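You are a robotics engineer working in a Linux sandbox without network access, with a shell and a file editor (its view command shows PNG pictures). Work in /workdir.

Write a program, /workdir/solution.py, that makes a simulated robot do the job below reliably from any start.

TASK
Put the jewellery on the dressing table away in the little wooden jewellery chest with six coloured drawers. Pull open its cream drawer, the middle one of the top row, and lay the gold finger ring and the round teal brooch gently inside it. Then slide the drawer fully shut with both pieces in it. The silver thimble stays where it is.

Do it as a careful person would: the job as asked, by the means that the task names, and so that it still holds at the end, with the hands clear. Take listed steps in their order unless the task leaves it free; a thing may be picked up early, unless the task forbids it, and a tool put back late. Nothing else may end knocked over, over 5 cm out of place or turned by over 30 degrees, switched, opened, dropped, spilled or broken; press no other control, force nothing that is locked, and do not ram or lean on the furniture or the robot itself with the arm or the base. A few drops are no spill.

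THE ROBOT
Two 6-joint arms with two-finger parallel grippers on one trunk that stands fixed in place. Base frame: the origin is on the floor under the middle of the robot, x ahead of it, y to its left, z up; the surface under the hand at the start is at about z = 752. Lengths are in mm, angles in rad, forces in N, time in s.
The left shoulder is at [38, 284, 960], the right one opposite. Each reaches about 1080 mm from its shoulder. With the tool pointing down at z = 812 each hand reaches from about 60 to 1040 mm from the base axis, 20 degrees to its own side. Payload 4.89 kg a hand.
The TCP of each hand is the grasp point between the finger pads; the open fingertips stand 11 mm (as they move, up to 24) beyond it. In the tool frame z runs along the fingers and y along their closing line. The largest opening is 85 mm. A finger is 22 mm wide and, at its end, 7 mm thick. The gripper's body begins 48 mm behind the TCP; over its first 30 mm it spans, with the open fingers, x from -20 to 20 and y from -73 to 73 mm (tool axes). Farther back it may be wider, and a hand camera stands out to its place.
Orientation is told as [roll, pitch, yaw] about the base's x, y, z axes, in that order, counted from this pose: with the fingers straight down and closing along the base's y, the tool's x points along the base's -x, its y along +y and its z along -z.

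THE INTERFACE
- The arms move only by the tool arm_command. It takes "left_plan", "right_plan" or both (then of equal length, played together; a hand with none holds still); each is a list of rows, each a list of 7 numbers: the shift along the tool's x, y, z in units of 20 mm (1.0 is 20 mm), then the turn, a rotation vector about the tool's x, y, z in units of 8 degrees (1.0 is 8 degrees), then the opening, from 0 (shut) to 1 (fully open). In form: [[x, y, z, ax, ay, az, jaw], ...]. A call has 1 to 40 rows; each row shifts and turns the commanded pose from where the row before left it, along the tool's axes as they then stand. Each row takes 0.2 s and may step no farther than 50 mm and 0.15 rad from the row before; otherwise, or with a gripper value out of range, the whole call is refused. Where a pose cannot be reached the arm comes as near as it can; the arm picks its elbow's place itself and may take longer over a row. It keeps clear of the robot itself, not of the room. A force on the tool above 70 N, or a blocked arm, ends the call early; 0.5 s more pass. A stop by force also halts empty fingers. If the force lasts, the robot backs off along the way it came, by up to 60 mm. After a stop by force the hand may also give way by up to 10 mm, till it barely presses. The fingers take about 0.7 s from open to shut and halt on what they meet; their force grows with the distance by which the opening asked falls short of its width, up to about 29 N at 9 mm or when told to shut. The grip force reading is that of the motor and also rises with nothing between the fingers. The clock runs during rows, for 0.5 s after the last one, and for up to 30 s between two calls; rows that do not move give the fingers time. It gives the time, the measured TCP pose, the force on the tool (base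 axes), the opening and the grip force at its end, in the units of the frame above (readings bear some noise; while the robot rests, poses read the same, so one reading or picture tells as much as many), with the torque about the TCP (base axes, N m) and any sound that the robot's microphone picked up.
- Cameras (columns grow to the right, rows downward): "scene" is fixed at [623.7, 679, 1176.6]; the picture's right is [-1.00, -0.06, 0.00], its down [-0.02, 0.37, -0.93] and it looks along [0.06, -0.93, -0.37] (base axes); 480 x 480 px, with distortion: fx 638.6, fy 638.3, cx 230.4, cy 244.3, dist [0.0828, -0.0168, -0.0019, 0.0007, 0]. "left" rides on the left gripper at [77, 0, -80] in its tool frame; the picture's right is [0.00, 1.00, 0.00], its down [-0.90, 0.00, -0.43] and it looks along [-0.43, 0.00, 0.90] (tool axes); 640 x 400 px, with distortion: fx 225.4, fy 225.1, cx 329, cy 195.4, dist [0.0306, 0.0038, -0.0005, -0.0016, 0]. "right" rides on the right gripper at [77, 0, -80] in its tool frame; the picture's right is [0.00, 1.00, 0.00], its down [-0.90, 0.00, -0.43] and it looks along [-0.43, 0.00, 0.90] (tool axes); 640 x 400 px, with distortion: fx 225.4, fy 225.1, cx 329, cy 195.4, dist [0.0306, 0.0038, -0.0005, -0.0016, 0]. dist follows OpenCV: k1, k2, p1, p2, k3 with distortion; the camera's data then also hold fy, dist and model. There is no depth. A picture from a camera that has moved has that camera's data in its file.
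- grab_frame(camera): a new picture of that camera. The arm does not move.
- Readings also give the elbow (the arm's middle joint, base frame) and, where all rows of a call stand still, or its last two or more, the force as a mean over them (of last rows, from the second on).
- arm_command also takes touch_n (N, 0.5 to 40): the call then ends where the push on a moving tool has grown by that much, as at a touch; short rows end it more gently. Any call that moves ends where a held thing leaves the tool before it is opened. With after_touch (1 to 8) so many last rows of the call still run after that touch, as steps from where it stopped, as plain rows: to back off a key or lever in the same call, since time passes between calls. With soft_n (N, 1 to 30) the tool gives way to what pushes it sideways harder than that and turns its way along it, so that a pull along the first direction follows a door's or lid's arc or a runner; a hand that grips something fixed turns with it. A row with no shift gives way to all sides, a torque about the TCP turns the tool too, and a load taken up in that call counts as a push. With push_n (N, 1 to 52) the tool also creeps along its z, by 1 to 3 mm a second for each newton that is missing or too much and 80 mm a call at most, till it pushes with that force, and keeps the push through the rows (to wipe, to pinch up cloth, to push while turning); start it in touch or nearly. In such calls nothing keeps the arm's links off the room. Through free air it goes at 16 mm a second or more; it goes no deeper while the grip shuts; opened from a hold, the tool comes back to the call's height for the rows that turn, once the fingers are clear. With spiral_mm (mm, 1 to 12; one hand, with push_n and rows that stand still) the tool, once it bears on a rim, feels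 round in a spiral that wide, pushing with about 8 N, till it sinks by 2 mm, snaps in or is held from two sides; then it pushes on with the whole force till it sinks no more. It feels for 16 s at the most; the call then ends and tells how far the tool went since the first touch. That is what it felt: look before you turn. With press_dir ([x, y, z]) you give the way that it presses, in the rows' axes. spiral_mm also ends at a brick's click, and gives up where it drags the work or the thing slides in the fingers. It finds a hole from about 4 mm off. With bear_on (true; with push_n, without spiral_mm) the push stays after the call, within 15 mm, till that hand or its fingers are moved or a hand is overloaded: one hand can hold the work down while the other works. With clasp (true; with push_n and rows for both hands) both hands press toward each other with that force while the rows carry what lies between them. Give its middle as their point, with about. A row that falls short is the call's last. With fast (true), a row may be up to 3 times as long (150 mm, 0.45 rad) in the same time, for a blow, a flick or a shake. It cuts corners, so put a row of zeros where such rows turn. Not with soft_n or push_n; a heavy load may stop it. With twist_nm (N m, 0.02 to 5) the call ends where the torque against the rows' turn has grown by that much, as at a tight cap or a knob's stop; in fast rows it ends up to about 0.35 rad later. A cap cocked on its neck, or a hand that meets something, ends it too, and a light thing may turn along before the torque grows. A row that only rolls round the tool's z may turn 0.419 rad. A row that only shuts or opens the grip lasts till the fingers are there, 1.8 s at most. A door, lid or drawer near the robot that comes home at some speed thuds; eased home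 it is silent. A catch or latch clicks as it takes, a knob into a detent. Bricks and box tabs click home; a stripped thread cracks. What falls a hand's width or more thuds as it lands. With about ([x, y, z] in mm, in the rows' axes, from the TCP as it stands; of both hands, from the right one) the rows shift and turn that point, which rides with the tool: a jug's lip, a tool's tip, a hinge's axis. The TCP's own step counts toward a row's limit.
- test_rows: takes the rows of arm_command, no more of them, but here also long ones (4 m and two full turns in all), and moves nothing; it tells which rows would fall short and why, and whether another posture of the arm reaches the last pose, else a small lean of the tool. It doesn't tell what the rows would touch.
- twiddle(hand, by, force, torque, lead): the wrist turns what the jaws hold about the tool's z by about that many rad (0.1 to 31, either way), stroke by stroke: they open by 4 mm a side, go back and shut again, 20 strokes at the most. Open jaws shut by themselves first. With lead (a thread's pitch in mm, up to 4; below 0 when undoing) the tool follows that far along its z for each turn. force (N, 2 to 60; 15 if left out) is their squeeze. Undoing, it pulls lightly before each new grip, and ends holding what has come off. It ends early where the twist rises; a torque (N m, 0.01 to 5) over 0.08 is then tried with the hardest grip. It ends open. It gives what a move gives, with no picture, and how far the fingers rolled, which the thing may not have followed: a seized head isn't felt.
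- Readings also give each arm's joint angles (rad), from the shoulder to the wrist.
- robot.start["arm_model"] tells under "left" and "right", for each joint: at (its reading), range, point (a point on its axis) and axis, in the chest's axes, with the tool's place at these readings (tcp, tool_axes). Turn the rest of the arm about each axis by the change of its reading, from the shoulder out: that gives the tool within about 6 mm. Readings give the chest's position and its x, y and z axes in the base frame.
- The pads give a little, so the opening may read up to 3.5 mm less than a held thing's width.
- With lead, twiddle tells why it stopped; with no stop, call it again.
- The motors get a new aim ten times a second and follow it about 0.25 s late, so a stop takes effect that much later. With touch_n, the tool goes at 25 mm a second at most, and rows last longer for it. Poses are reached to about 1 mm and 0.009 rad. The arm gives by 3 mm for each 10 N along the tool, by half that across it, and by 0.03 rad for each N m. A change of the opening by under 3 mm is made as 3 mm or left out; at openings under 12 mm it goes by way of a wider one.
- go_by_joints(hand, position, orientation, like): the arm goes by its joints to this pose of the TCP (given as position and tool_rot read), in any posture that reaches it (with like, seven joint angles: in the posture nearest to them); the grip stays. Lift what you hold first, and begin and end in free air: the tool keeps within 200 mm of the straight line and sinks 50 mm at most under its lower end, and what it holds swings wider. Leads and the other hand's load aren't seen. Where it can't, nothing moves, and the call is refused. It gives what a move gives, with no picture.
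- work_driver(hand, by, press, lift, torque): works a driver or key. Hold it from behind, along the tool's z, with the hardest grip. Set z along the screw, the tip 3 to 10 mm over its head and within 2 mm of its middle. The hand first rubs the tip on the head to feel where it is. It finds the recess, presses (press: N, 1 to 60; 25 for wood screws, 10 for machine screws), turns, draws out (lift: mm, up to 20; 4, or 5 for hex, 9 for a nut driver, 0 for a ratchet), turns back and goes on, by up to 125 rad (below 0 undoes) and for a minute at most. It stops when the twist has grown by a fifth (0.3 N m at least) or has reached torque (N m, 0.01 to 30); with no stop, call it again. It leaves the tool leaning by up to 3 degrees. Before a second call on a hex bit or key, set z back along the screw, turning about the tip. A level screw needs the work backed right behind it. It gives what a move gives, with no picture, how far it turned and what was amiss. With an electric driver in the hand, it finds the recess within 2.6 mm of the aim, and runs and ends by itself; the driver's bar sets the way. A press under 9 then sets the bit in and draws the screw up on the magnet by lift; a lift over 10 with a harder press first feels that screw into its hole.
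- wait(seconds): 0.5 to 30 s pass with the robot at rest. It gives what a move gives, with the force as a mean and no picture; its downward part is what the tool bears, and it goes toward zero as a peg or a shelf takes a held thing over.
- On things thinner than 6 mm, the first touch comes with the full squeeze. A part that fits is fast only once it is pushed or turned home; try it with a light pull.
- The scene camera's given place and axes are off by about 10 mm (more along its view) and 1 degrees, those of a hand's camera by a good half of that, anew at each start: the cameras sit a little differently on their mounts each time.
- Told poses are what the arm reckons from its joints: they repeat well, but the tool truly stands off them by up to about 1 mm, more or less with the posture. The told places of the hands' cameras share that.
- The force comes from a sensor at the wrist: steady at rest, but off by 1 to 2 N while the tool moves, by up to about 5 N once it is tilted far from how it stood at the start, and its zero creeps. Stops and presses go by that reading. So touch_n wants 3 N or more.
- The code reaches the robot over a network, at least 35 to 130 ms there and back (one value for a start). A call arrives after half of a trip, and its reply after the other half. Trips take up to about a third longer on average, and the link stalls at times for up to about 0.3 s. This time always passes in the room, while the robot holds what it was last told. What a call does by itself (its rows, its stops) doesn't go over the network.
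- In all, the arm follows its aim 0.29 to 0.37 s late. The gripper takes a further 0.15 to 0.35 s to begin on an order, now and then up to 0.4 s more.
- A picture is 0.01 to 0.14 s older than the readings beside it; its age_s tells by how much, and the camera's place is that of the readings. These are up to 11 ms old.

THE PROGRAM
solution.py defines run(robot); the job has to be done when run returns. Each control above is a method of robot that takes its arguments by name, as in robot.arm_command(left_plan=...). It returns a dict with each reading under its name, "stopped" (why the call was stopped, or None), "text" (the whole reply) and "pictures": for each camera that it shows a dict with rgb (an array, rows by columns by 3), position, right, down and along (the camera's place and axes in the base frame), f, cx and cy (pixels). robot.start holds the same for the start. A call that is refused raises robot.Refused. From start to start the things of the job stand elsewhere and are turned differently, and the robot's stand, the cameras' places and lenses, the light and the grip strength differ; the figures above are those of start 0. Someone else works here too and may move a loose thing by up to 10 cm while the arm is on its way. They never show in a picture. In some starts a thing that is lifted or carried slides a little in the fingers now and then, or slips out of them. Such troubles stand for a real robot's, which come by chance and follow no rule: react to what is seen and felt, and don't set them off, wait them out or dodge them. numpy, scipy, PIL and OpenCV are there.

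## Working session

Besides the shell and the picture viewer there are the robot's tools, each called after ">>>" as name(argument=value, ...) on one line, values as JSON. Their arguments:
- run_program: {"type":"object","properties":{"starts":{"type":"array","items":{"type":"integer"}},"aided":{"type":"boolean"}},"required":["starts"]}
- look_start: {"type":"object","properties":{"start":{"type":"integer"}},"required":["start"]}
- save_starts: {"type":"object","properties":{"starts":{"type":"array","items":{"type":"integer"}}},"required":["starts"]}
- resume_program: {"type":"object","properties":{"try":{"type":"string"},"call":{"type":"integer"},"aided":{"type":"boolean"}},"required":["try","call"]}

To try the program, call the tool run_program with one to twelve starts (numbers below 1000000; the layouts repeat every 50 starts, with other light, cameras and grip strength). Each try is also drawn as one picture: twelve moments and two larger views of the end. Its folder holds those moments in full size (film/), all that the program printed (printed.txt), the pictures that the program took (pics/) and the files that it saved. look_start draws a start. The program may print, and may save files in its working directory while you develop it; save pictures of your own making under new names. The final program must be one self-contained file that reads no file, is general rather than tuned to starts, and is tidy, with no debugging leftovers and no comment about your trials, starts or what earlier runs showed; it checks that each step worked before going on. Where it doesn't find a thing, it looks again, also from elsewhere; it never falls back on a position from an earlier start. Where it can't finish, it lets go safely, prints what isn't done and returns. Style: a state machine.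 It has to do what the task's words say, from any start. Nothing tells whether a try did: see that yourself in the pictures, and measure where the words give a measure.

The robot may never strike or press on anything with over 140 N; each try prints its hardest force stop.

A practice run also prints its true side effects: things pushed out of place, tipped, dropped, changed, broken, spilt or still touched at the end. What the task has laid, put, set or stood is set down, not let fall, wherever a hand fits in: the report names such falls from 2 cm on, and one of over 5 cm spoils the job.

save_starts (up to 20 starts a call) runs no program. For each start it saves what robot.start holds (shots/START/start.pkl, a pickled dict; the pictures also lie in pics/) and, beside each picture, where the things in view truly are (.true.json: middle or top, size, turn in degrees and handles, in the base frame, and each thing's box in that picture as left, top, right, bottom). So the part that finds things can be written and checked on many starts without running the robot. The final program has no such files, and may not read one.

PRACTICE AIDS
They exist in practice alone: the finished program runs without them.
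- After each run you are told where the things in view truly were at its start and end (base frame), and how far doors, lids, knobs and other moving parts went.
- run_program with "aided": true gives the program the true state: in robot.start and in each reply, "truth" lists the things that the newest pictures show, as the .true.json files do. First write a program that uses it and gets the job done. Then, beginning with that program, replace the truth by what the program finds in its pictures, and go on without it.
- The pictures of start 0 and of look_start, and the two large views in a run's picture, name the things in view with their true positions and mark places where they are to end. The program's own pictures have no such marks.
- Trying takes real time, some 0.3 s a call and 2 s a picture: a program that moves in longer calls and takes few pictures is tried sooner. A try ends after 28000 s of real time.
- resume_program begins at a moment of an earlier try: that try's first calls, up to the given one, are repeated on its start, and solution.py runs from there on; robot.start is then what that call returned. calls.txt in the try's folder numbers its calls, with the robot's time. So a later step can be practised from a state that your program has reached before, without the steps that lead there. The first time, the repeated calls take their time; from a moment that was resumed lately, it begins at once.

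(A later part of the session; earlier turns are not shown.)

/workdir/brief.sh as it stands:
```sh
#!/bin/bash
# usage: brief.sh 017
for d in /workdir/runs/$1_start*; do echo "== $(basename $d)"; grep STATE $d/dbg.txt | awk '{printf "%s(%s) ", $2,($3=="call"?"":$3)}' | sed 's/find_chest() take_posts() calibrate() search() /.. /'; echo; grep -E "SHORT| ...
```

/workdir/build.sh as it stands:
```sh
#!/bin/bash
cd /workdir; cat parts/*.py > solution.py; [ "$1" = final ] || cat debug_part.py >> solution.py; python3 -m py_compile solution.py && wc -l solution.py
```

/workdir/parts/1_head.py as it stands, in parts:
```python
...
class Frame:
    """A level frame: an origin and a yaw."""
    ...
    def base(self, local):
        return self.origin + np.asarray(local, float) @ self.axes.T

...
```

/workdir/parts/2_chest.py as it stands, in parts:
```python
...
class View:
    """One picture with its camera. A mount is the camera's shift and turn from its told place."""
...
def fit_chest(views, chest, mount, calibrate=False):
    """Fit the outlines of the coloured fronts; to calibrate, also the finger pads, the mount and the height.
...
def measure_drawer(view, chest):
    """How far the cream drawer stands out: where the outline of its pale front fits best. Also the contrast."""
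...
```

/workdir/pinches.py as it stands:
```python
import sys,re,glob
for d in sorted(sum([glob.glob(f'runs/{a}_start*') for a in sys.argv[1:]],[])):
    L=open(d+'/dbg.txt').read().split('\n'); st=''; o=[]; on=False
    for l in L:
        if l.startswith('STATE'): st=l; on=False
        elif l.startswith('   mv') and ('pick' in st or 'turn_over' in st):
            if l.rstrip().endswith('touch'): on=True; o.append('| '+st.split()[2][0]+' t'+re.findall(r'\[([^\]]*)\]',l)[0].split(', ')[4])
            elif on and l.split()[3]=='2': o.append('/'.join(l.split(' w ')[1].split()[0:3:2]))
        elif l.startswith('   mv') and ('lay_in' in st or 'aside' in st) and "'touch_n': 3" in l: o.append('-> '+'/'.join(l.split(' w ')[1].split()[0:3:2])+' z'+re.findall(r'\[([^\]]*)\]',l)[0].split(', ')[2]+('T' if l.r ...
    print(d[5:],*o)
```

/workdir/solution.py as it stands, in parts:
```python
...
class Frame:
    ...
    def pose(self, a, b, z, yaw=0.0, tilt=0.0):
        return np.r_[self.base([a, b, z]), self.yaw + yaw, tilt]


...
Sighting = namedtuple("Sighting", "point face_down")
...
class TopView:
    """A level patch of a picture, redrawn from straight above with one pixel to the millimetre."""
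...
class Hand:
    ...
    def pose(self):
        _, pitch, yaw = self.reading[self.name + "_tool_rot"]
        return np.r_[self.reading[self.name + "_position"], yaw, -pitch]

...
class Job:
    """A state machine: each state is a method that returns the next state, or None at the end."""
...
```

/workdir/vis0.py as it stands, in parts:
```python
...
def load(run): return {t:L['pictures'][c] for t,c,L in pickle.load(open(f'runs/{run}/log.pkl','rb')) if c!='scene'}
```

>>> run_program(starts=[2,5])

```text
start 2: the program ran to its end; ended at 120 s after 100 calls; force stops 0; side effects: none; picture: runs/022_start2/film.png
truly, at the start (base frame, mm): trinket chest cream drawer middle [807.0, 120.0, 839.0], slid to 0.0 (shut 0.0, open 100.0); finger ring middle [621.0, -140.0, 754.0], turned -99.0 degrees; brooch middle [646.0, -14.0, 757.0], turned -161.0 degrees; thimble middle [605.0, -200.0, 762.0], turned -90.0 degrees; table mirror glass middle [818.0, -270.0, 932.0], turned to 0.0 degrees (shut 0.0, open 60.0); trinket chest pink drawer middle [807.0, 35.0, 839.0], slid to 0.0 (shut 0.0, open 100.0); perfume bottle middle [858.0, -100.0, 802.0], turned -90.0 degrees; table mirror middle [818.0, -271.0, 842.0], turned -105.0 degrees; dressing table right drawer middle [673.0, -225.0, 650.0], slid to 0.0 (shut 0.0, open 289.0); trinket chest green drawer middle [807.0, 35.0, 777.0], slid to 0.0 (shut 0.0, open 100.0); right wardrobe door middle [377.0, 610.0, 1140.0], turned to 0.0 degrees (shut 0.0, open 108.0); trinket chest blue drawer middle [807.0, 120.0, 777.0], slid to 0.0 (shut 0.0, open 100.0); trinket chest middle [835.0, 120.0, 817.0], turned -90.0 degrees
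truly, at the end (base frame, mm): trinket chest cream drawer middle [709.0, 121.0, 839.0], slid to 97.6 (shut 0.0, open 100.0); finger ring middle [723.0, 121.0, 826.0], turned -99.0 degrees; trinket chest cream drawer floor top [717.0, 121.0, 824.0], turned -90.0 degrees; brooch middle [646.0, -14.0, 757.0], turned -161.0 degrees; trinket chest pink drawer middle [806.0, 36.0, 839.0], slid to 0.0 (shut 0.0, open 100.0); trinket chest green drawer middle [806.0, 36.0, 777.0], slid to 0.0 (shut 0.0, open 100.0); trinket chest teal drawer middle [807.0, 205.0, 839.0], slid to 0.0 (shut 0.0, open 100.0); trinket chest blue drawer middle [807.0, 120.0, 777.0], slid to 0.0 (shut 0.0, open 100.0); trinket chest middle [835.0, 120.0, 817.0], turned -90.0 degrees; thimble middle [605.0, -200.0, 762.0], turned -90.0 degrees; trinket chest yellow drawer middle [807.0, 205.0, 777.0], slid to 0.0 (shut 0.0, open 100.0); perfume bottle middle [858.0, -100.0, 802.0], turned -90.0 degrees; dressing table left drawer middle [673.0, 105.0, 650.0], slid to 0.0 (shut 0.0, open 289.0); right wardrobe door middle [377.0, 610.0, 1140.0], turned to 0.0 degrees (shut 0.0, open 108.0); table mirror glass middle [818.0, -270.0, 932.0], turned to 0.0 degrees (shut 0.0, open 60.0); table mirror middle [818.0, -271.0, 842.0], turned -105.0 degrees
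truly, parts that move: trinket chest cream drawer slides from 0 (shut) to 100 (open) mm: 0 at the start, 0 to 97.7 on the way, 97.6 at the end; table mirror glass turns from 0 (shut) to 60 (open) degrees: 0 at the start, 0 to 0 on the way, 0 at the end; trinket chest pink drawer slides from 0 (shut) to 100 (open) mm: 0 at the start, 0 to 0 on the way, 0 at the end; dressing table right drawer slides from 0 (shut) to 289 (open) mm: 0 at the start, 0 to 0 on the way, 0 at the end; trinket chest green drawer slides from 0 (shut) to 100 (open) mm: 0 at the start, 0 to 0 on the way, 0 at the end; right wardrobe door turns from 0 (shut) to 108 (open) degrees: 0 at the start, 0 to 0 on the way, 0 at the end; trinket chest blue drawer slides from 0 (shut) to 100 (open) mm: 0 at the start, 0 to 0 on the way, 0 at the end; trinket chest teal drawer slides from 0 (shut) to 100 (open) mm: 0 at the start, 0 to 0 on the way, 0 at the end
Not finished, as the step 'pick' keeps failing: the brooch is not in the drawer; the drawer is not shut.

start 5: the program ran to its end; ended at 126 s after 99 calls; force stops 0; side effects: none; picture: runs/022_start5/film.png
truly, at the start (base frame, mm): trinket chest cream drawer middle [924.0, -23.0, 839.0], slid to 0.0 (shut 0.0, open 100.0); finger ring middle [717.0, -41.0, 754.0], turned 75.0 degrees; brooch middle [505.0, -61.0, 757.0], turned 15.0 degrees; table mirror glass middle [635.0, -310.0, 932.0], turned to 0.0 degrees (shut 0.0, open 60.0); bedroom light switch middle [683.0, -429.0, 1120.0], turned to 10.0 degrees (shut 0.0, open 10.0); table mirror middle [635.0, -310.0, 842.0], turned -150.0 degrees; thimble middle [555.0, -107.0, 762.0], turned -135.0 degrees; perfume bottle middle [783.0, -218.0, 802.0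], turned -135.0 degrees; dressing table right drawer middle [564.0, -175.0, 650.0], slid to 0.0 (shut 0.0, open 289.0); trinket chest pink drawer middle [864.0, -83.0, 839.0], slid to 0.0 (shut 0.0, open 100.0); trinket chest green drawer middle [864.0, -83.0, 777.0], slid to 0.0 (shut 0.0, open 100.0)
truly, at the end (base frame, mm): trinket chest cream drawer middle [856.0, 46.0, 839.0], slid to 97.2 (shut 0.0, open 100.0); finger ring middle [865.0, 38.0, 826.0], turned 75.0 degrees; trinket chest cream drawer floor top [862.0, 40.0, 824.0], turned -135.0 degrees; brooch middle [504.0, -124.0, 757.0], turned 20.0 degrees; table mirror glass middle [635.0, -310.0, 932.0], turned to 0.0 degrees (shut 0.0, open 60.0); bedroom light switch middle [683.0, -429.0, 1120.0], turned to 10.0 degrees (shut 0.0, open 10.0); trinket chest pink drawer middle [864.0, -82.0, 839.0], slid to 0.0 (shut 0.0, open 100.0); trinket chest green drawer middle [864.0, -82.0, 777.0], slid to 0.0 (shut 0.0, open 100.0); trinket chest teal drawer middle [984.0, 37.0, 839.0], slid to 0.0 (shut 0.0, open 100.0); trinket chest blue drawer middle [924.0, -23.0, 777.0], slid to 0.0 (shut 0.0, open 100.0); trinket chest middle [944.0, -43.0, 817.0], turned -135.0 degrees; thimble middle [555.0, -107.0, 762.0], turned -135.0 degrees; table mirror middle [635.0, -310.0, 842.0], turned -150.0 degrees; trinket chest yellow drawer middle [984.0, 37.0, 777.0], slid to 0.0 (shut 0.0, open 100.0); perfume bottle middle [783.0, -218.0, 802.0], turned -135.0 degrees; dressing table left drawer middle [797.0, 58.0, 650.0], slid to 0.0 (shut 0.0, open 289.0)
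truly, parts that move: trinket chest cream drawer slides from 0 (shut) to 100 (open) mm: 0 at the start, 0 to 97.2 on the way, 97.2 at the end; table mirror glass turns from 0 (shut) to 60 (open) degrees: 0 at the start, 0 to 0 on the way, 0 at the end; bedroom light switch turns from 0 (shut) to 10 (open) degrees: 10 at the start, 10 to 10 on the way, 10 at the end; dressing table right drawer slides from 0 (shut) to 289 (open) mm: 0 at the start, 0 to 0 on the way, 0 at the end; trinket chest pink drawer slides from 0 (shut) to 100 (open) mm: 0 at the start, 0 to 0 on the way, 0 at the end; trinket chest green drawer slides from 0 (shut) to 100 (open) mm: 0 at the start, 0 to 0 on the way, 0 at the end; trinket chest teal drawer slides from 0 (shut) to 100 (open) mm: 0 at the start, 0 to 0 on the way, 0 at the end; trinket chest blue drawer slides from 0 (shut) to 100 (open) mm: 0 at the start, 0 to 0 on the way, 0 at the end
Not finished, as the step 'pick' keeps failing: the brooch is not in the drawer; the drawer is not shut.
```

```bash
cd /workdir && grep "find brooch" runs/022_start5/dbg.txt | awk '{print $7,$8}' | tr '\n' ';'; cat > hook_flip.py <<'EOF'

_f0=TopView.find
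def _f1(self,name,*a,**k):
    r=_f0(self,name,*a,**k)
    return Sighting(r.point,True) if r and name=='brooch' and not _J.get('flipped') else r
TopView.find=_f1
_sd=Job.set_down
def _sd2(self,pose):
    r=_sd(self,pose)
    if r and pose[4]<-1: _J['flipped']=True
    return r
Job.set_down=_sd2
EOF
./build.sh; cat hook_flip.py >> solution.py
```

```text
[-219.1, -321.3,;[-269.6, -263.8,;[-176.2, -365.1,;[-177.3, -369.7,;[-177.4, -369.4,;[-177.4, -369.4,;[-177.5, -369.3,;[-177.4, -369.4,;[-177.3, -369.4,;[-177.2, -369.2,;[-177.5, -369.4,;[-177.5, -369.4,;[-177.4, -369.5,;[-177.4, -369.2,;[-177.4, -369.2,;[-177.5, -369.4,;[-177.3, -369.4,;1255 solution.py
```

>>> run_program(starts=[2,5])

```text
start 2: the program ran to its end; ended at 276 s after 162 calls; force stops 0; side effects: none; picture: runs/023_start2/film.png
truly, at the start (base frame, mm): trinket chest cream drawer middle [807.0, 120.0, 839.0], slid to 0.0 (shut 0.0, open 100.0); finger ring middle [621.0, -140.0, 754.0], turned -99.0 degrees; brooch middle [646.0, -14.0, 757.0], turned -161.0 degrees; thimble middle [605.0, -200.0, 762.0], turned -90.0 degrees; table mirror glass middle [818.0, -270.0, 932.0], turned to 0.0 degrees (shut 0.0, open 60.0); trinket chest pink drawer middle [807.0, 35.0, 839.0], slid to 0.0 (shut 0.0, open 100.0); perfume bottle middle [858.0, -100.0, 802.0], turned -90.0 degrees; table mirror middle [818.0, -271.0, 842.0], turned -105.0 degrees; dressing table right drawer middle [673.0, -225.0, 650.0], slid to 0.0 (shut 0.0, open 289.0); trinket chest green drawer middle [807.0, 35.0, 777.0], slid to 0.0 (shut 0.0, open 100.0); right wardrobe door middle [377.0, 610.0, 1140.0], turned to 0.0 degrees (shut 0.0, open 108.0); trinket chest blue drawer middle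 [807.0, 120.0, 777.0], slid to 0.0 (shut 0.0, open 100.0); trinket chest middle [835.0, 120.0, 817.0], turned -90.0 degrees
truly, at the end (base frame, mm): trinket chest cream drawer middle [807.0, 121.0, 839.0], slid to 0.0 (shut 0.0, open 100.0); finger ring middle [820.0, 122.0, 826.0], turned -100.0 degrees; trinket chest pink drawer middle [806.0, 36.0, 839.0], slid to 0.0 (shut 0.0, open 100.0); trinket chest green drawer middle [806.0, 36.0, 777.0], slid to 0.0 (shut 0.0, open 100.0); trinket chest teal drawer middle [807.0, 206.0, 839.0], slid to 0.0 (shut 0.0, open 100.0); trinket chest blue drawer middle [807.0, 121.0, 777.0], slid to 0.0 (shut 0.0, open 100.0); trinket chest middle [835.0, 121.0, 817.0], turned -90.0 degrees; thimble middle [605.0, -200.0, 762.0], turned -90.0 degrees; trinket chest yellow drawer middle [807.0, 206.0, 777.0], slid to 0.0 (shut 0.0, open 100.0); perfume bottle middle [858.0, -100.0, 802.0], turned -90.0 degrees; dressing table left drawer middle [673.0, 105.0, 650.0], slid to 0.0 (shut 0.0, open 289.0); right wardrobe door middle [377.0, 610.0, 1140.0], turned to 0.0 degrees (shut 0.0, open 108.0); table mirror glass middle [818.0, -270.0, 932.0], turned to 0.0 degrees (shut 0.0, open 60.0)
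truly, parts that move: trinket chest cream drawer slides from 0 (shut) to 100 (open) mm: 0 at the start, 0 to 98.6 on the way, 0 at the end; table mirror glass turns from 0 (shut) to 60 (open) degrees: 0 at the start, 0 to 0 on the way, 0 at the end; trinket chest pink drawer slides from 0 (shut) to 100 (open) mm: 0 at the start, 0 to 0 on the way, 0 at the end; dressing table right drawer slides from 0 (shut) to 289 (open) mm: 0 at the start, 0 to 0 on the way, 0 at the end; trinket chest green drawer slides from 0 (shut) to 100 (open) mm: 0 at the start, 0 to 0 on the way, 0 at the end; right wardrobe door turns from 0 (shut) to 108 (open) degrees: 0 at the start, 0 to 0 on the way, 0 at the end; trinket chest blue drawer slides from 0 (shut) to 100 (open) mm: 0 at the start, 0 to 0 on the way, 0 at the end; trinket chest teal drawer slides from 0 (shut) to 100 (open) mm: 0 at the start, 0 to 0 on the way, 0 at the end
Done: the ring and the brooch are in the cream drawer, and it is shut.

start 5: the program ran to its end; ended at 278 s after 158 calls; force stops 0; side effects: none; picture: runs/023_start5/film.png
truly, at the start (base frame, mm): trinket chest cream drawer middle [924.0, -23.0, 839.0], slid to 0.0 (shut 0.0, open 100.0); finger ring middle [717.0, -41.0, 754.0], turned 75.0 degrees; brooch middle [505.0, -61.0, 757.0], turned 15.0 degrees; table mirror glass middle [635.0, -310.0, 932.0], turned to 0.0 degrees (shut 0.0, open 60.0); bedroom light switch middle [683.0, -429.0, 1120.0], turned to 10.0 degrees (shut 0.0, open 10.0); table mirror middle [635.0, -310.0, 842.0], turned -150.0 degrees; thimble middle [555.0, -107.0, 762.0], turned -135.0 degrees; perfume bottle middle [783.0, -218.0, 802.0], turned -135.0 degrees; dressing table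 right drawer middle [564.0, -175.0, 650.0], slid to 0.0 (shut 0.0, open 289.0); trinket chest pink drawer middle [864.0, -83.0, 839.0], slid to 0.0 (shut 0.0, open 100.0); trinket chest green drawer middle [864.0, -83.0, 777.0], slid to 0.0 (shut 0.0, open 100.0)
truly, at the end (base frame, mm): trinket chest cream drawer middle [924.0, -23.0, 839.0], slid to 0.0 (shut 0.0, open 100.0); table mirror glass middle [635.0, -310.0, 932.0], turned to 0.0 degrees (shut 0.0, open 60.0); bedroom light switch middle [683.0, -429.0, 1120.0], turned to 10.0 degrees (shut 0.0, open 10.0); trinket chest pink drawer middle [864.0, -82.0, 839.0], slid to 0.0 (shut 0.0, open 100.0); trinket chest green drawer middle [864.0, -82.0, 777.0], slid to 0.0 (shut 0.0, open 100.0); trinket chest teal drawer middle [984.0, 37.0, 839.0], slid to 0.0 (shut 0.0, open 100.0); trinket chest blue drawer middle [924.0, -23.0, 777.0], slid to 0.0 (shut 0.0, open 100.0); trinket chest middle [944.0, -43.0, 817.0], turned -135.0 degrees; thimble middle [555.0, -107.0, 762.0], turned -135.0 degrees; table mirror middle [635.0, -310.0, 842.0], turned -150.0 degrees; perfume bottle middle [783.0, -218.0, 802.0], turned -135.0 degrees; trinket chest yellow drawer middle [984.0, 37.0, 777.0], slid to 0.0 (shut 0.0, open 100.0); dressing table left drawer middle [797.0, 58.0, 650.0], slid to 0.0 (shut 0.0, open 289.0)
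truly, parts that move: trinket chest cream drawer slides from 0 (shut) to 100 (open) mm: 0 at the start, 0 to 97.3 on the way, 0 at the end; table mirror glass turns from 0 (shut) to 60 (open) degrees: 0 at the start, 0 to 0 on the way, 0 at the end; bedroom light switch turns from 0 (shut) to 10 (open) degrees: 10 at the start, 10 to 10 on the way, 10 at the end; dressing table right drawer slides from 0 (shut) to 289 (open) mm: 0 at the start, 0 to 0 on the way, 0 at the end; trinket chest pink drawer slides from 0 (shut) to 100 (open) mm: 0 at the start, 0 to 0 on the way, 0 at the end; trinket chest green drawer slides from 0 (shut) to 100 (open) mm: 0 at the start, 0 to 0 on the way, 0 at the end; trinket chest teal drawer slides from 0 (shut) to 100 (open) mm: 0 at the start, 0 to 0 on the way, 0 at the end; trinket chest blue drawer slides from 0 (shut) to 100 (open) mm: 0 at the start, 0 to 0 on the way, 0 at the end
Done: the ring and the brooch are in the cream drawer, and it is shut.
```

```bash
cd /workdir && ./brief.sh 023; python3 pinches.py 023; grep -E "STATE|find (brooch|back)|reach" runs/022_start5/dbg.txt | sed -n 4,22p;  sed -n '/STATE turn_over/,/STATE lay_in brooch/p' runs/023_start2/dbg.txt | cut -c1-150 | head -90
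```

```text
== 023_start2
.. open_drawer() pick(ring) lay_in(ring) pick(brooch) set_aside(brooch) turn_over(brooch) search() turn_over(brooch) search() pick(brooch) lay_in(brooch) shut_drawer() finish() 
== 023_start5
.. open_drawer() pick(ring) lay_in(ring) pick(brooch) search() pick(brooch) set_aside(brooch) turn_over(brooch) search() turn_over(brooch) search() pick(brooch) lay_in(brooch) shut_drawer() finish() 
023_start2 | r t-0.0 22.7/21.0 22.7/3.2 -> 22.7/3.1 z95.5T | b t0.1 28.0/1.8 -> 28.0/1.1 z23.3T | b t55.1 27.2/1.6 27.2/11.5 27.7/10.6 27.2/2.0 | b t-70.0 33.9/0.0 | b t54.9 27.7/1.8 | b t-70.1 33.6/0.1 | b t-0.2 28.0/2.3 -> 28.0/2.3 z95.4T
023_start5 | r t-0.4 20.0/2.8 -> 20.0/2.7 z97.0T | b t-0.2 27.6/0.5 27.6/3.2 -> 27.6/3.6 z24.8T | b t55.3 27.2/2.1 | b t-70.4 34.1/0.1 | b t55.3 27.9/1.9 | b t-70.2 33.5/0.0 | b t-0.1 27.9/1.7 -> 27.9/1.8 z96.7T
STATE search  call 13
  find brooch 0.998 [506.3, -58.2, 753.6] [-219.1, -321.3, 2.0]
STATE open_drawer  call 15
STATE pick ring call 28
STATE lay_in ring call 38
STATE pick brooch call 48
  find brooch 0.051 [511.7, 17.8, 753.6] [-269.6, -263.8, 2.0]
  find back 0.031 [561.4, -112.1, 753.6] [-142.6, -320.3, 2.0]
STATE search  call 51
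  find brooch 0.998 [505.9, -119.9, 753.6] [-176.2, -365.1, 2.0]
STATE pick brooch call 54
  find brooch 0.997 [501.8, -122.4, 753.6] [-177.3, -369.7, 2.0]
STATE pick brooch call 57
  find brooch 0.994 [501.9, -122.1, 753.6] [-177.4, -369.4, 2.0]
STATE pick brooch call 60
  find brooch 0.993 [502.0, -122.0, 753.6] [-177.4, -369.4, 2.0]
STATE pick brooch call 63
  find brooch 0.992 [502.0, -121.9, 753.6] [-177.5, -369.3, 2.0]
STATE pick brooch call 66
STATE turn_over brooch call 67
   mv r 106.3 1  [-158.2, -135.0, 53.6, -0.4, 0.2] F [-0.1, 0.4, -0.6] w 43.7 g 0.1  
   mv r 107.2 1  [-157.7, -133.9, 66.5, 0.1, -0.1] F [0.5, 0.6, -0.6] w 43.7 g 0.1  
  look 12
  find brooch 0.998 [599.7, -12.2, 754.8] [-157.8, -133.9, 2.0]
  small [[593.0, -12.0]]
  reach False
  reach True
   mv r 111.1 15  [-169.0, -130.1, 51.8, -20.1, 55.2] F [-1.0, 0.0, -0.7] w 43.7 g 0.1  
   mv r 112.2 2  [-168.1, -130.6, 37.7, -20.1, 55.2] F [-0.8, 0.5, -0.7] w 43.7 g 0.2  
   mv r 113.1 1  [-168.5, -129.3, 37.7, -19.8, 54.7] F [-0.4, 0.2, -0.9] w 43.7 g 0.0  
   mv r 114.3 3 {'touch_n': 4} [-169.1, -130.0, 26.6, -19.8, 54.7] F [-1.1, 0.1, -0.8] w 43.7 g 0.2  
   mv r 116.5 9 {'touch_n': 3} [-168.9, -129.8, 21.2, -20.1, 55.1] F [-0.4, 0.1, -0.5] w 43.7 g 0.2  touch
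   mv r 117.4 1  [-170.1, -129.0, 21.1, -20.1, 55.1] F [-0.4, 0.9, -0.9] w 43.7 g 0.1  
   mv r 118.7 1  [-170.1, -129.1, 22.3, -20.2, 55.1] F [-0.6, 0.2, 1.7] w 27.2 g 1.0  
   mv r 119.7 2  [-170.1, -129.1, 22.3, -20.1, 55.2] F [-0.4, 0.1, 2.3] w 27.2 g 1.6  
   mv r 121.0 1  [-170.6, -129.6, 22.0, -20.1, 55.2] F [0.5, 1.7, 1.7] w 33.3 g 0.0  
   mv r 122.8 1  [-170.8, -129.5, 22.1, -20.1, 55.3] F [-1.1, 0.2, 0.6] w 27.2 g 11.6  
   mv r 123.8 2  [-170.8, -129.5, 22.1, -20.1, 55.3] F [-0.8, -0.1, 0.6] w 27.2 g 11.5  
   mv r 125.1 1  [-170.2, -129.7, 21.9, -20.1, 55.3] F [-1.0, 0.6, 1.5] w 33.6 g 0.2  
   mv r 126.2 1  [-170.3, -129.8, 22.2, -20.1, 55.3] F [-0.7, -0.1, 0.5] w 27.7 g 11.1  
   mv r 127.5 2  [-170.3, -129.8, 22.2, -20.1, 55.3] F [-0.7, -0.3, 1.1] w 27.7 g 10.6  
   mv r 128.8 1  [-170.4, -129.5, 21.8, -20.2, 55.4] F [-0.3, 0.7, 1.7] w 33.6 g 0.1  
   mv r 130.5 1  [-170.4, -129.2, 22.2, -20.3, 55.3] F [0.0, 1.1, 2.3] w 27.2 g 1.5  
   mv r 131.6 2  [-170.4, -129.2, 22.2, -20.3, 55.3] F [-0.2, 0.7, 2.1] w 27.2 g 2.0  
   mv r 145.7 64  [-173.9, -127.8, 37.5, 160.7, -69.9] F [-1.4, 0.1, -1.8] w 27.2 g 2.0  
   mv r 147.0 3 {'touch_n': 4} [-174.6, -128.5, 25.6, 159.3, -70.0] F [-0.9, 0.2, -0.4] w 27.2 g 1.9  
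   mv r 150.0 15 {'touch_n': 3} [-174.5, -128.3, 17.8, 159.4, -70.0] F [-1.0, 0.0, -0.8] w 27.2 g 2.0  touch
   mv r 151.3 1  [-174.5, -128.3, 17.8, 159.4, -70.0] F [-1.0, 0.0, -1.1] w 33.9 g 0.1  
   mv r 152.4 2  [-173.7, -127.4, 37.3, 159.4, -70.0] F [-1.8, 0.1, -1.1] w 33.9 g 0.0  
   mv r 159.2 31  [-172.0, -129.3, 44.5, 70.0, -7.7] F [-0.2, 1.0, -0.6] w 33.9 g 0.1  
   mv r 163.9 20  [-169.3, -129.9, 97.3, -20.1, -0.2] F [0.2, 0.7, -1.2] w 33.9 g 0.1  
STATE search  call 96
   mv r 165.4 4  [-120.0, -109.5, 174.1, 0.0, 0.3] F [-0.5, 0.5, -0.5] w 33.9 g 0.1  
   mv r 167.1 1  [-120.0, -109.6, 174.4, -0.1, 0.3] F [-0.6, 0.8, -0.5] w 85.1 g 0.0  
  look 13
  find brooch 0.001 [515.6, -163.8, 754.8] [-241.8, -285.6, 2.0]
  find back 0.45 [595.2, -11.4, 754.8] [-162.3, -133.0, 2.0]
  small [[592.0, -8.0], [605.0, -199.0]]
  reach False
  reach False
  reach False
  reach True
STATE turn_over brooch call 103
   mv r 169.7 1  [-120.0, -109.6, 174.4, -0.1, 0.3] F [-0.2, 0.8, -0.1] w 44.0 g 0.0  
   mv r 171.2 4  [-162.5, -132.3, 66.7, -0.0, -0.2] F [-0.1, 0.4, 0.1] w 44.0 g 0.0  
  look 14
  find brooch 0.0 [592.9, -12.2, 754.8] [-164.6, -133.9, 2.0]
  find back 0.464 [595.3, -11.6, 754.8] [-162.2, -133.2, 2.0]
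  small [[598.0, -14.0]]
  reach False
  reach True
   mv r 175.2 15  [-173.3, -130.3, 51.5, -20.1, 55.1] F [-1.1, -0.1, -0.6] w 44.0 g 0.1  
   mv r 176.3 2  [-173.0, -129.3, 37.7, -20.6, 55.2] F [-0.5, -0.1, -0.7] w 44.0 g 0.1  
   mv r 177.6 3 {'touch_n': 4} [-173.0, -128.9, 27.4, -19.7, 54.7] F [-1.0, 0.3, -0.8] w 44.0 g 0.0  
   mv r 180.0 10 {'touch_n': 3} [-173.0, -128.9, 21.1, -19.8, 54.9] F [-0.3, 0.5, -0.5] w 44.0 g 0.2  touch
   mv r 180.9 1  [-173.7, -128.0, 21.5, -19.8, 54.9] F [-1.0, 0.4, -0.8] w 44.0 g 0.0  
   mv r 182.2 1  [-174.1, -127.9, 22.2, -20.0, 55.0] F [-1.1, 0.3, 1.6] w 27.7 g 1.7  
   mv r 183.2 2  [-174.1, -127.9, 22.2, -20.0, 55.0] F [-1.2, 0.5, 1.4] w 27.7 g 1.8  
   mv r 197.4 64  [-178.4, -127.2, 37.6, 160.2, -70.0] F [-0.7, 0.8, -1.5] w 27.7 g 1.2  
   mv r 198.7 3 {'touch_n': 4} [-179.4, -126.7, 25.5, 159.9, -70.1] F [-1.1, 0.6, -0.6] w 27.7 g 1.8  
   mv r 202.0 15 {'touch_n': 3} [-178.8, -127.1, 17.9, 159.5, -70.1] F [-0.8, 0.7, -0.9] w 27.7 g 2.4  touch
   mv r 203.3 1  [-178.8, -127.1, 17.9, 159.4, -70.1] F [-1.2, 0.6, -1.1] w 33.6 g 0.0  
   mv r 204.3 2  [-178.6, -127.0, 37.2, 160.8, -70.0] F [-1.4, 0.4, -1.4] w 33.6 g 0.1  
   mv r 211.2 31  [-176.1, -128.4, 44.5, 69.9, -7.4] F [0.0, 0.6, -0.6] w 33.6 g 0.0  
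   mv r 215.9 20  [-172.9, -129.1, 96.5, -20.0, 0.1] F [0.1, 0.5, -1.4] w 33.6 g 0.0  
STATE search  call 122
   mv r 217.4 4  [-119.9, -110.5, 175.4, 0.0, -0.0] F [-0.3, 0.9, -1.1] w 33.6 g 0.0  
   mv r 219.1 1  [-119.8, -110.7, 175.3, 0.0, -0.0] F [-0.3, 0.5, -1.2] w 85.1 g 0.1  
  look 15
  find brooch 0.99 [588.8, -8.3, 754.8] [-168.7, -130.0, 2.0]
  small [[588.0, -11.0], [605.0, -199.0]]
STATE pick brooch call 125
   mv r 221.3 1  [-119.8, -110.7, 175.3, 0.0, -0.0] F [-0.4, 0.7, -1.2] w 44.0 g 0.0  
   mv r 222.9 5  [-169.3, -129.7, 66.6, 0.0, -0.0] F [-0.2, 0.4, -0.5] w 44.0 g 0.0  
  look 16
  find brooch 0.998 [587.6, -8.4, 754.8] [-169.9, -130.1, 2.0]
  small [[581.0, -8.0]]
   mv r 224.4 3  [-169.5, -130.3, 38.0, 0.0, -0.0] F [-0.1, 1.5, -0.7] w 44.0 g 0.0  
   mv r 225.6 3 {'touch_n': 4} [-170.0, -129.7, 27.5, 0.0, -0.0] F [0.1, 1.0, -0.7] w 44.0 g 0.0  
   mv r 227.8 9 {'touch_n': 3} [-170.0, -129.7, 21.6, -0.4, -0.2] F [-0.1, 0.1, -0.6] w 44.0 g 0.0  touch
   mv r 228.7 1  [-170.0, -129.9, 22.5, -0.4, -0.2] F [-0.2, 0.6, -0.6] w 44.0 g 0.1  
   mv r 229.9 1  [-170.2, -129.6, 23.4, -0.4, -0.0] F [0.0, 1.2, 1.0] w 28.0 g 1.9  
   mv r 231.0 2  [-170.2, -129.6, 23.4, -0.4, -0.0] F [0.3, 1.2, 1.1] w 28.0 g 2.3  
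   mv r 232.5 4  [-170.2, -130.0, 52.7, -0.4, -0.0] F [0.0, 0.4, -1.2] w 28.0 g 2.1  
STATE lay_in brooch call 135
```

```bash
cd /workdir
cat > t_lay.py <<'EOF'
import pickle,sys,glob,re,numpy as np,cv2
exec(open('parts/1_head.py').read()+open('parts/2_chest.py').read()+open('parts/3_pieces.py').read())
ims=[]
for d in sorted(glob.glob('runs/0[12][1367]_start*/views.pkl')):
    V=[v for v in pickle.load(open(d,'rb')) if v['state']=='lay_in' and v['opening']<40]; o=d[5:-10].ljust(12)
    for v in V:
        view=View(v['pic'],v['mount'],v['opening']); C=Frame(*v['chest'])
        c2,_,n=fit_chest([view],C,v['mount'])
        out,con=measure_drawer(view,C)
        bad=[measure_drawer(view,Frame(*C.base([0,b,0]),C.yaw)) for b in (-12,25)]
        o+=' | n%3d d%4.1f out %5.1f/%5.1f c%.2f'%(n,np.linalg.norm(c2.origin-C.origin),out,v['out'],con)+' bad'+''.join(' %3.0f:%.2f'%b for b in bad)
        if 'start14' in d or '021_start10' in d: ims.append(np.asarray(v['pic']['rgb']))
    print(o)
cv2.imwrite('m.png',np.vstack([np.hstack(ims[:2]),np.hstack(ims[2:4])])[...,::-1])
EOF
python3 t_lay.py
```

```text
016_start0   | n 62 d 0.6 out  97.5/ 97.5 c0.46 bad  98:0.26  97:0.14 | n 46 d 0.3 out  97.5/ 97.5 c0.40 bad  98:0.21  97:0.13
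016_start12  | n 62 d 0.5 out  97.5/ 98.0 c0.50 bad  98:0.24  98:0.18 | n 40 d 0.2 out  98.0/ 98.0 c0.53 bad  98:0.26  98:0.20
016_start14  | n 40 d 0.5 out  98.5/ 98.5 c0.50 bad  98:0.30  98:0.19 | n 39 d 0.1 out  99.0/ 98.5 c0.26 bad 100:0.20  99:0.14
016_start23  | n 58 d 0.4 out  97.0/ 97.0 c0.47 bad  96:0.23  96:0.19 | n 39 d 0.1 out  97.0/ 97.0 c0.47 bad  97:0.23  96:0.20
016_start6   | n 56 d 0.3 out  98.0/ 97.5 c0.44 bad  98:0.18  98:0.13 | n 49 d 0.2 out  98.0/ 97.5 c0.42 bad  98:0.21  98:0.14
016_start7   | n 59 d 0.2 out  98.5/ 98.5 c0.39 bad  98:0.21  98:0.16 | n 42 d 0.6 out  98.5/ 98.5 c0.42 bad  98:0.23  98:0.13
017_start10 
017_start11  | n 43 d 0.2 out  97.5/ 97.5 c0.40 bad  98:0.22  98:0.15 | n 25 d 1.0 out  98.5/ 97.5 c0.37 bad  98:0.21  98:0.12
017_start13 
017_start16  | n 50 d 0.8 out  96.5/ 96.5 c0.53 bad  96:0.28  96:0.22 | n 36 d 0.7 out  96.5/ 96.5 c0.53 bad  96:0.26  96:0.20
017_start18  | n 31 d 0.5 out  96.0/ 96.0 c0.41 bad  96:0.23  96:0.15 | n 21 d 1.4 out  98.5/ 96.0 c0.40 bad  98:0.22  98:0.12
017_start21  | n 64 d 0.5 out  99.0/ 98.5 c0.58 bad  98:0.24  98:0.17 | n 37 d 1.1 out  99.5/ 98.5 c0.59 bad 100:0.26 100:0.20
017_start25  | n 39 d 0.5 out  98.5/ 98.0 c0.48 bad  98:0.18  98:0.15 | n 22 d 1.2 out  99.0/ 98.0 c0.45 bad  98:0.24  98:0.17
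017_start4   | n 39 d 0.4 out  97.5/ 97.5 c0.51 bad  98:0.25  98:0.19 | n 29 d 1.5 out  98.5/ 97.5 c0.37 bad  98:0.17  98:0.15
017_start5   | n 55 d 0.2 out  97.0/ 97.0 c0.37 bad  97:0.21  96:0.10 | n 39 d 0.4 out  97.5/ 97.0 c0.39 bad  98:0.24  98:0.11
017_start8   | n 65 d 1.0 out  97.5/ 97.5 c0.53 bad  98:0.22  97:0.20 | n 44 d 1.3 out  97.5/ 97.5 c0.40 bad  98:0.23  98:0.20
021_start10  | n 65 d 0.1 out  98.0/ 98.0 c0.58 bad  98:0.29  98:0.21 | n 54 d 0.5 out  98.0/ 98.0 c0.55 bad  98:0.27  98:0.20
021_start13  | n 51 d 0.3 out  99.0/ 98.5 c0.41 bad  98:0.20  98:0.14 | n 42 d 0.2 out  98.5/ 98.5 c0.43 bad  98:0.21  98:0.16
021_start17  | n 43 d 0.3 out  98.5/ 98.5 c0.40 bad  98:0.19  98:0.10 | n 30 d 1.4 out  98.0/ 98.5 c0.40 bad  98:0.23  98:0.14
021_start19  | n 60 d 0.6 out  98.0/ 97.5 c0.56 bad  98:0.27  98:0.22 | n 49 d 0.6 out  97.5/ 97.5 c0.50 bad  98:0.27  98:0.19
021_start20  | n 57 d 0.1 out  97.0/ 97.0 c0.47 bad  97:0.23  97:0.12 | n 44 d 0.6 out  97.0/ 97.0 c0.46 bad  97:0.26  96:0.15
021_start22  | n 52 d 0.4 out  97.0/ 97.0 c0.46 bad  97:0.20  97:0.09 | n 37 d 0.5 out  97.5/ 97.0 c0.42 bad  97:0.23  97:0.14
021_start24  | n 34 d 0.9 out  97.5/ 97.5 c0.52 bad  98:0.26  98:0.19 | n 21 d 0.4 out  97.5/ 97.5 c0.41 bad  98:0.22  98:0.19
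021_start26  | n 54 d 0.4 out  97.0/ 97.5 c0.33 bad  97:0.17  96:0.10 | n 32 d 1.4 out  96.0/ 97.5 c0.33 bad  96:0.20  96:0.12
023_start2   | n 65 d 0.3 out  99.0/ 98.5 c0.59 bad  99:0.28  99:0.20 | n 52 d 0.9 out  98.5/ 98.5 c0.56 bad  98:0.26  98:0.20
023_start5   | n 56 d 0.7 out  97.0/ 97.0 c0.34 bad  97:0.18  96:0.10 | n 40 d 0.4 out  97.5/ 97.0 c0.38 bad  98:0.24  97:0.12
```

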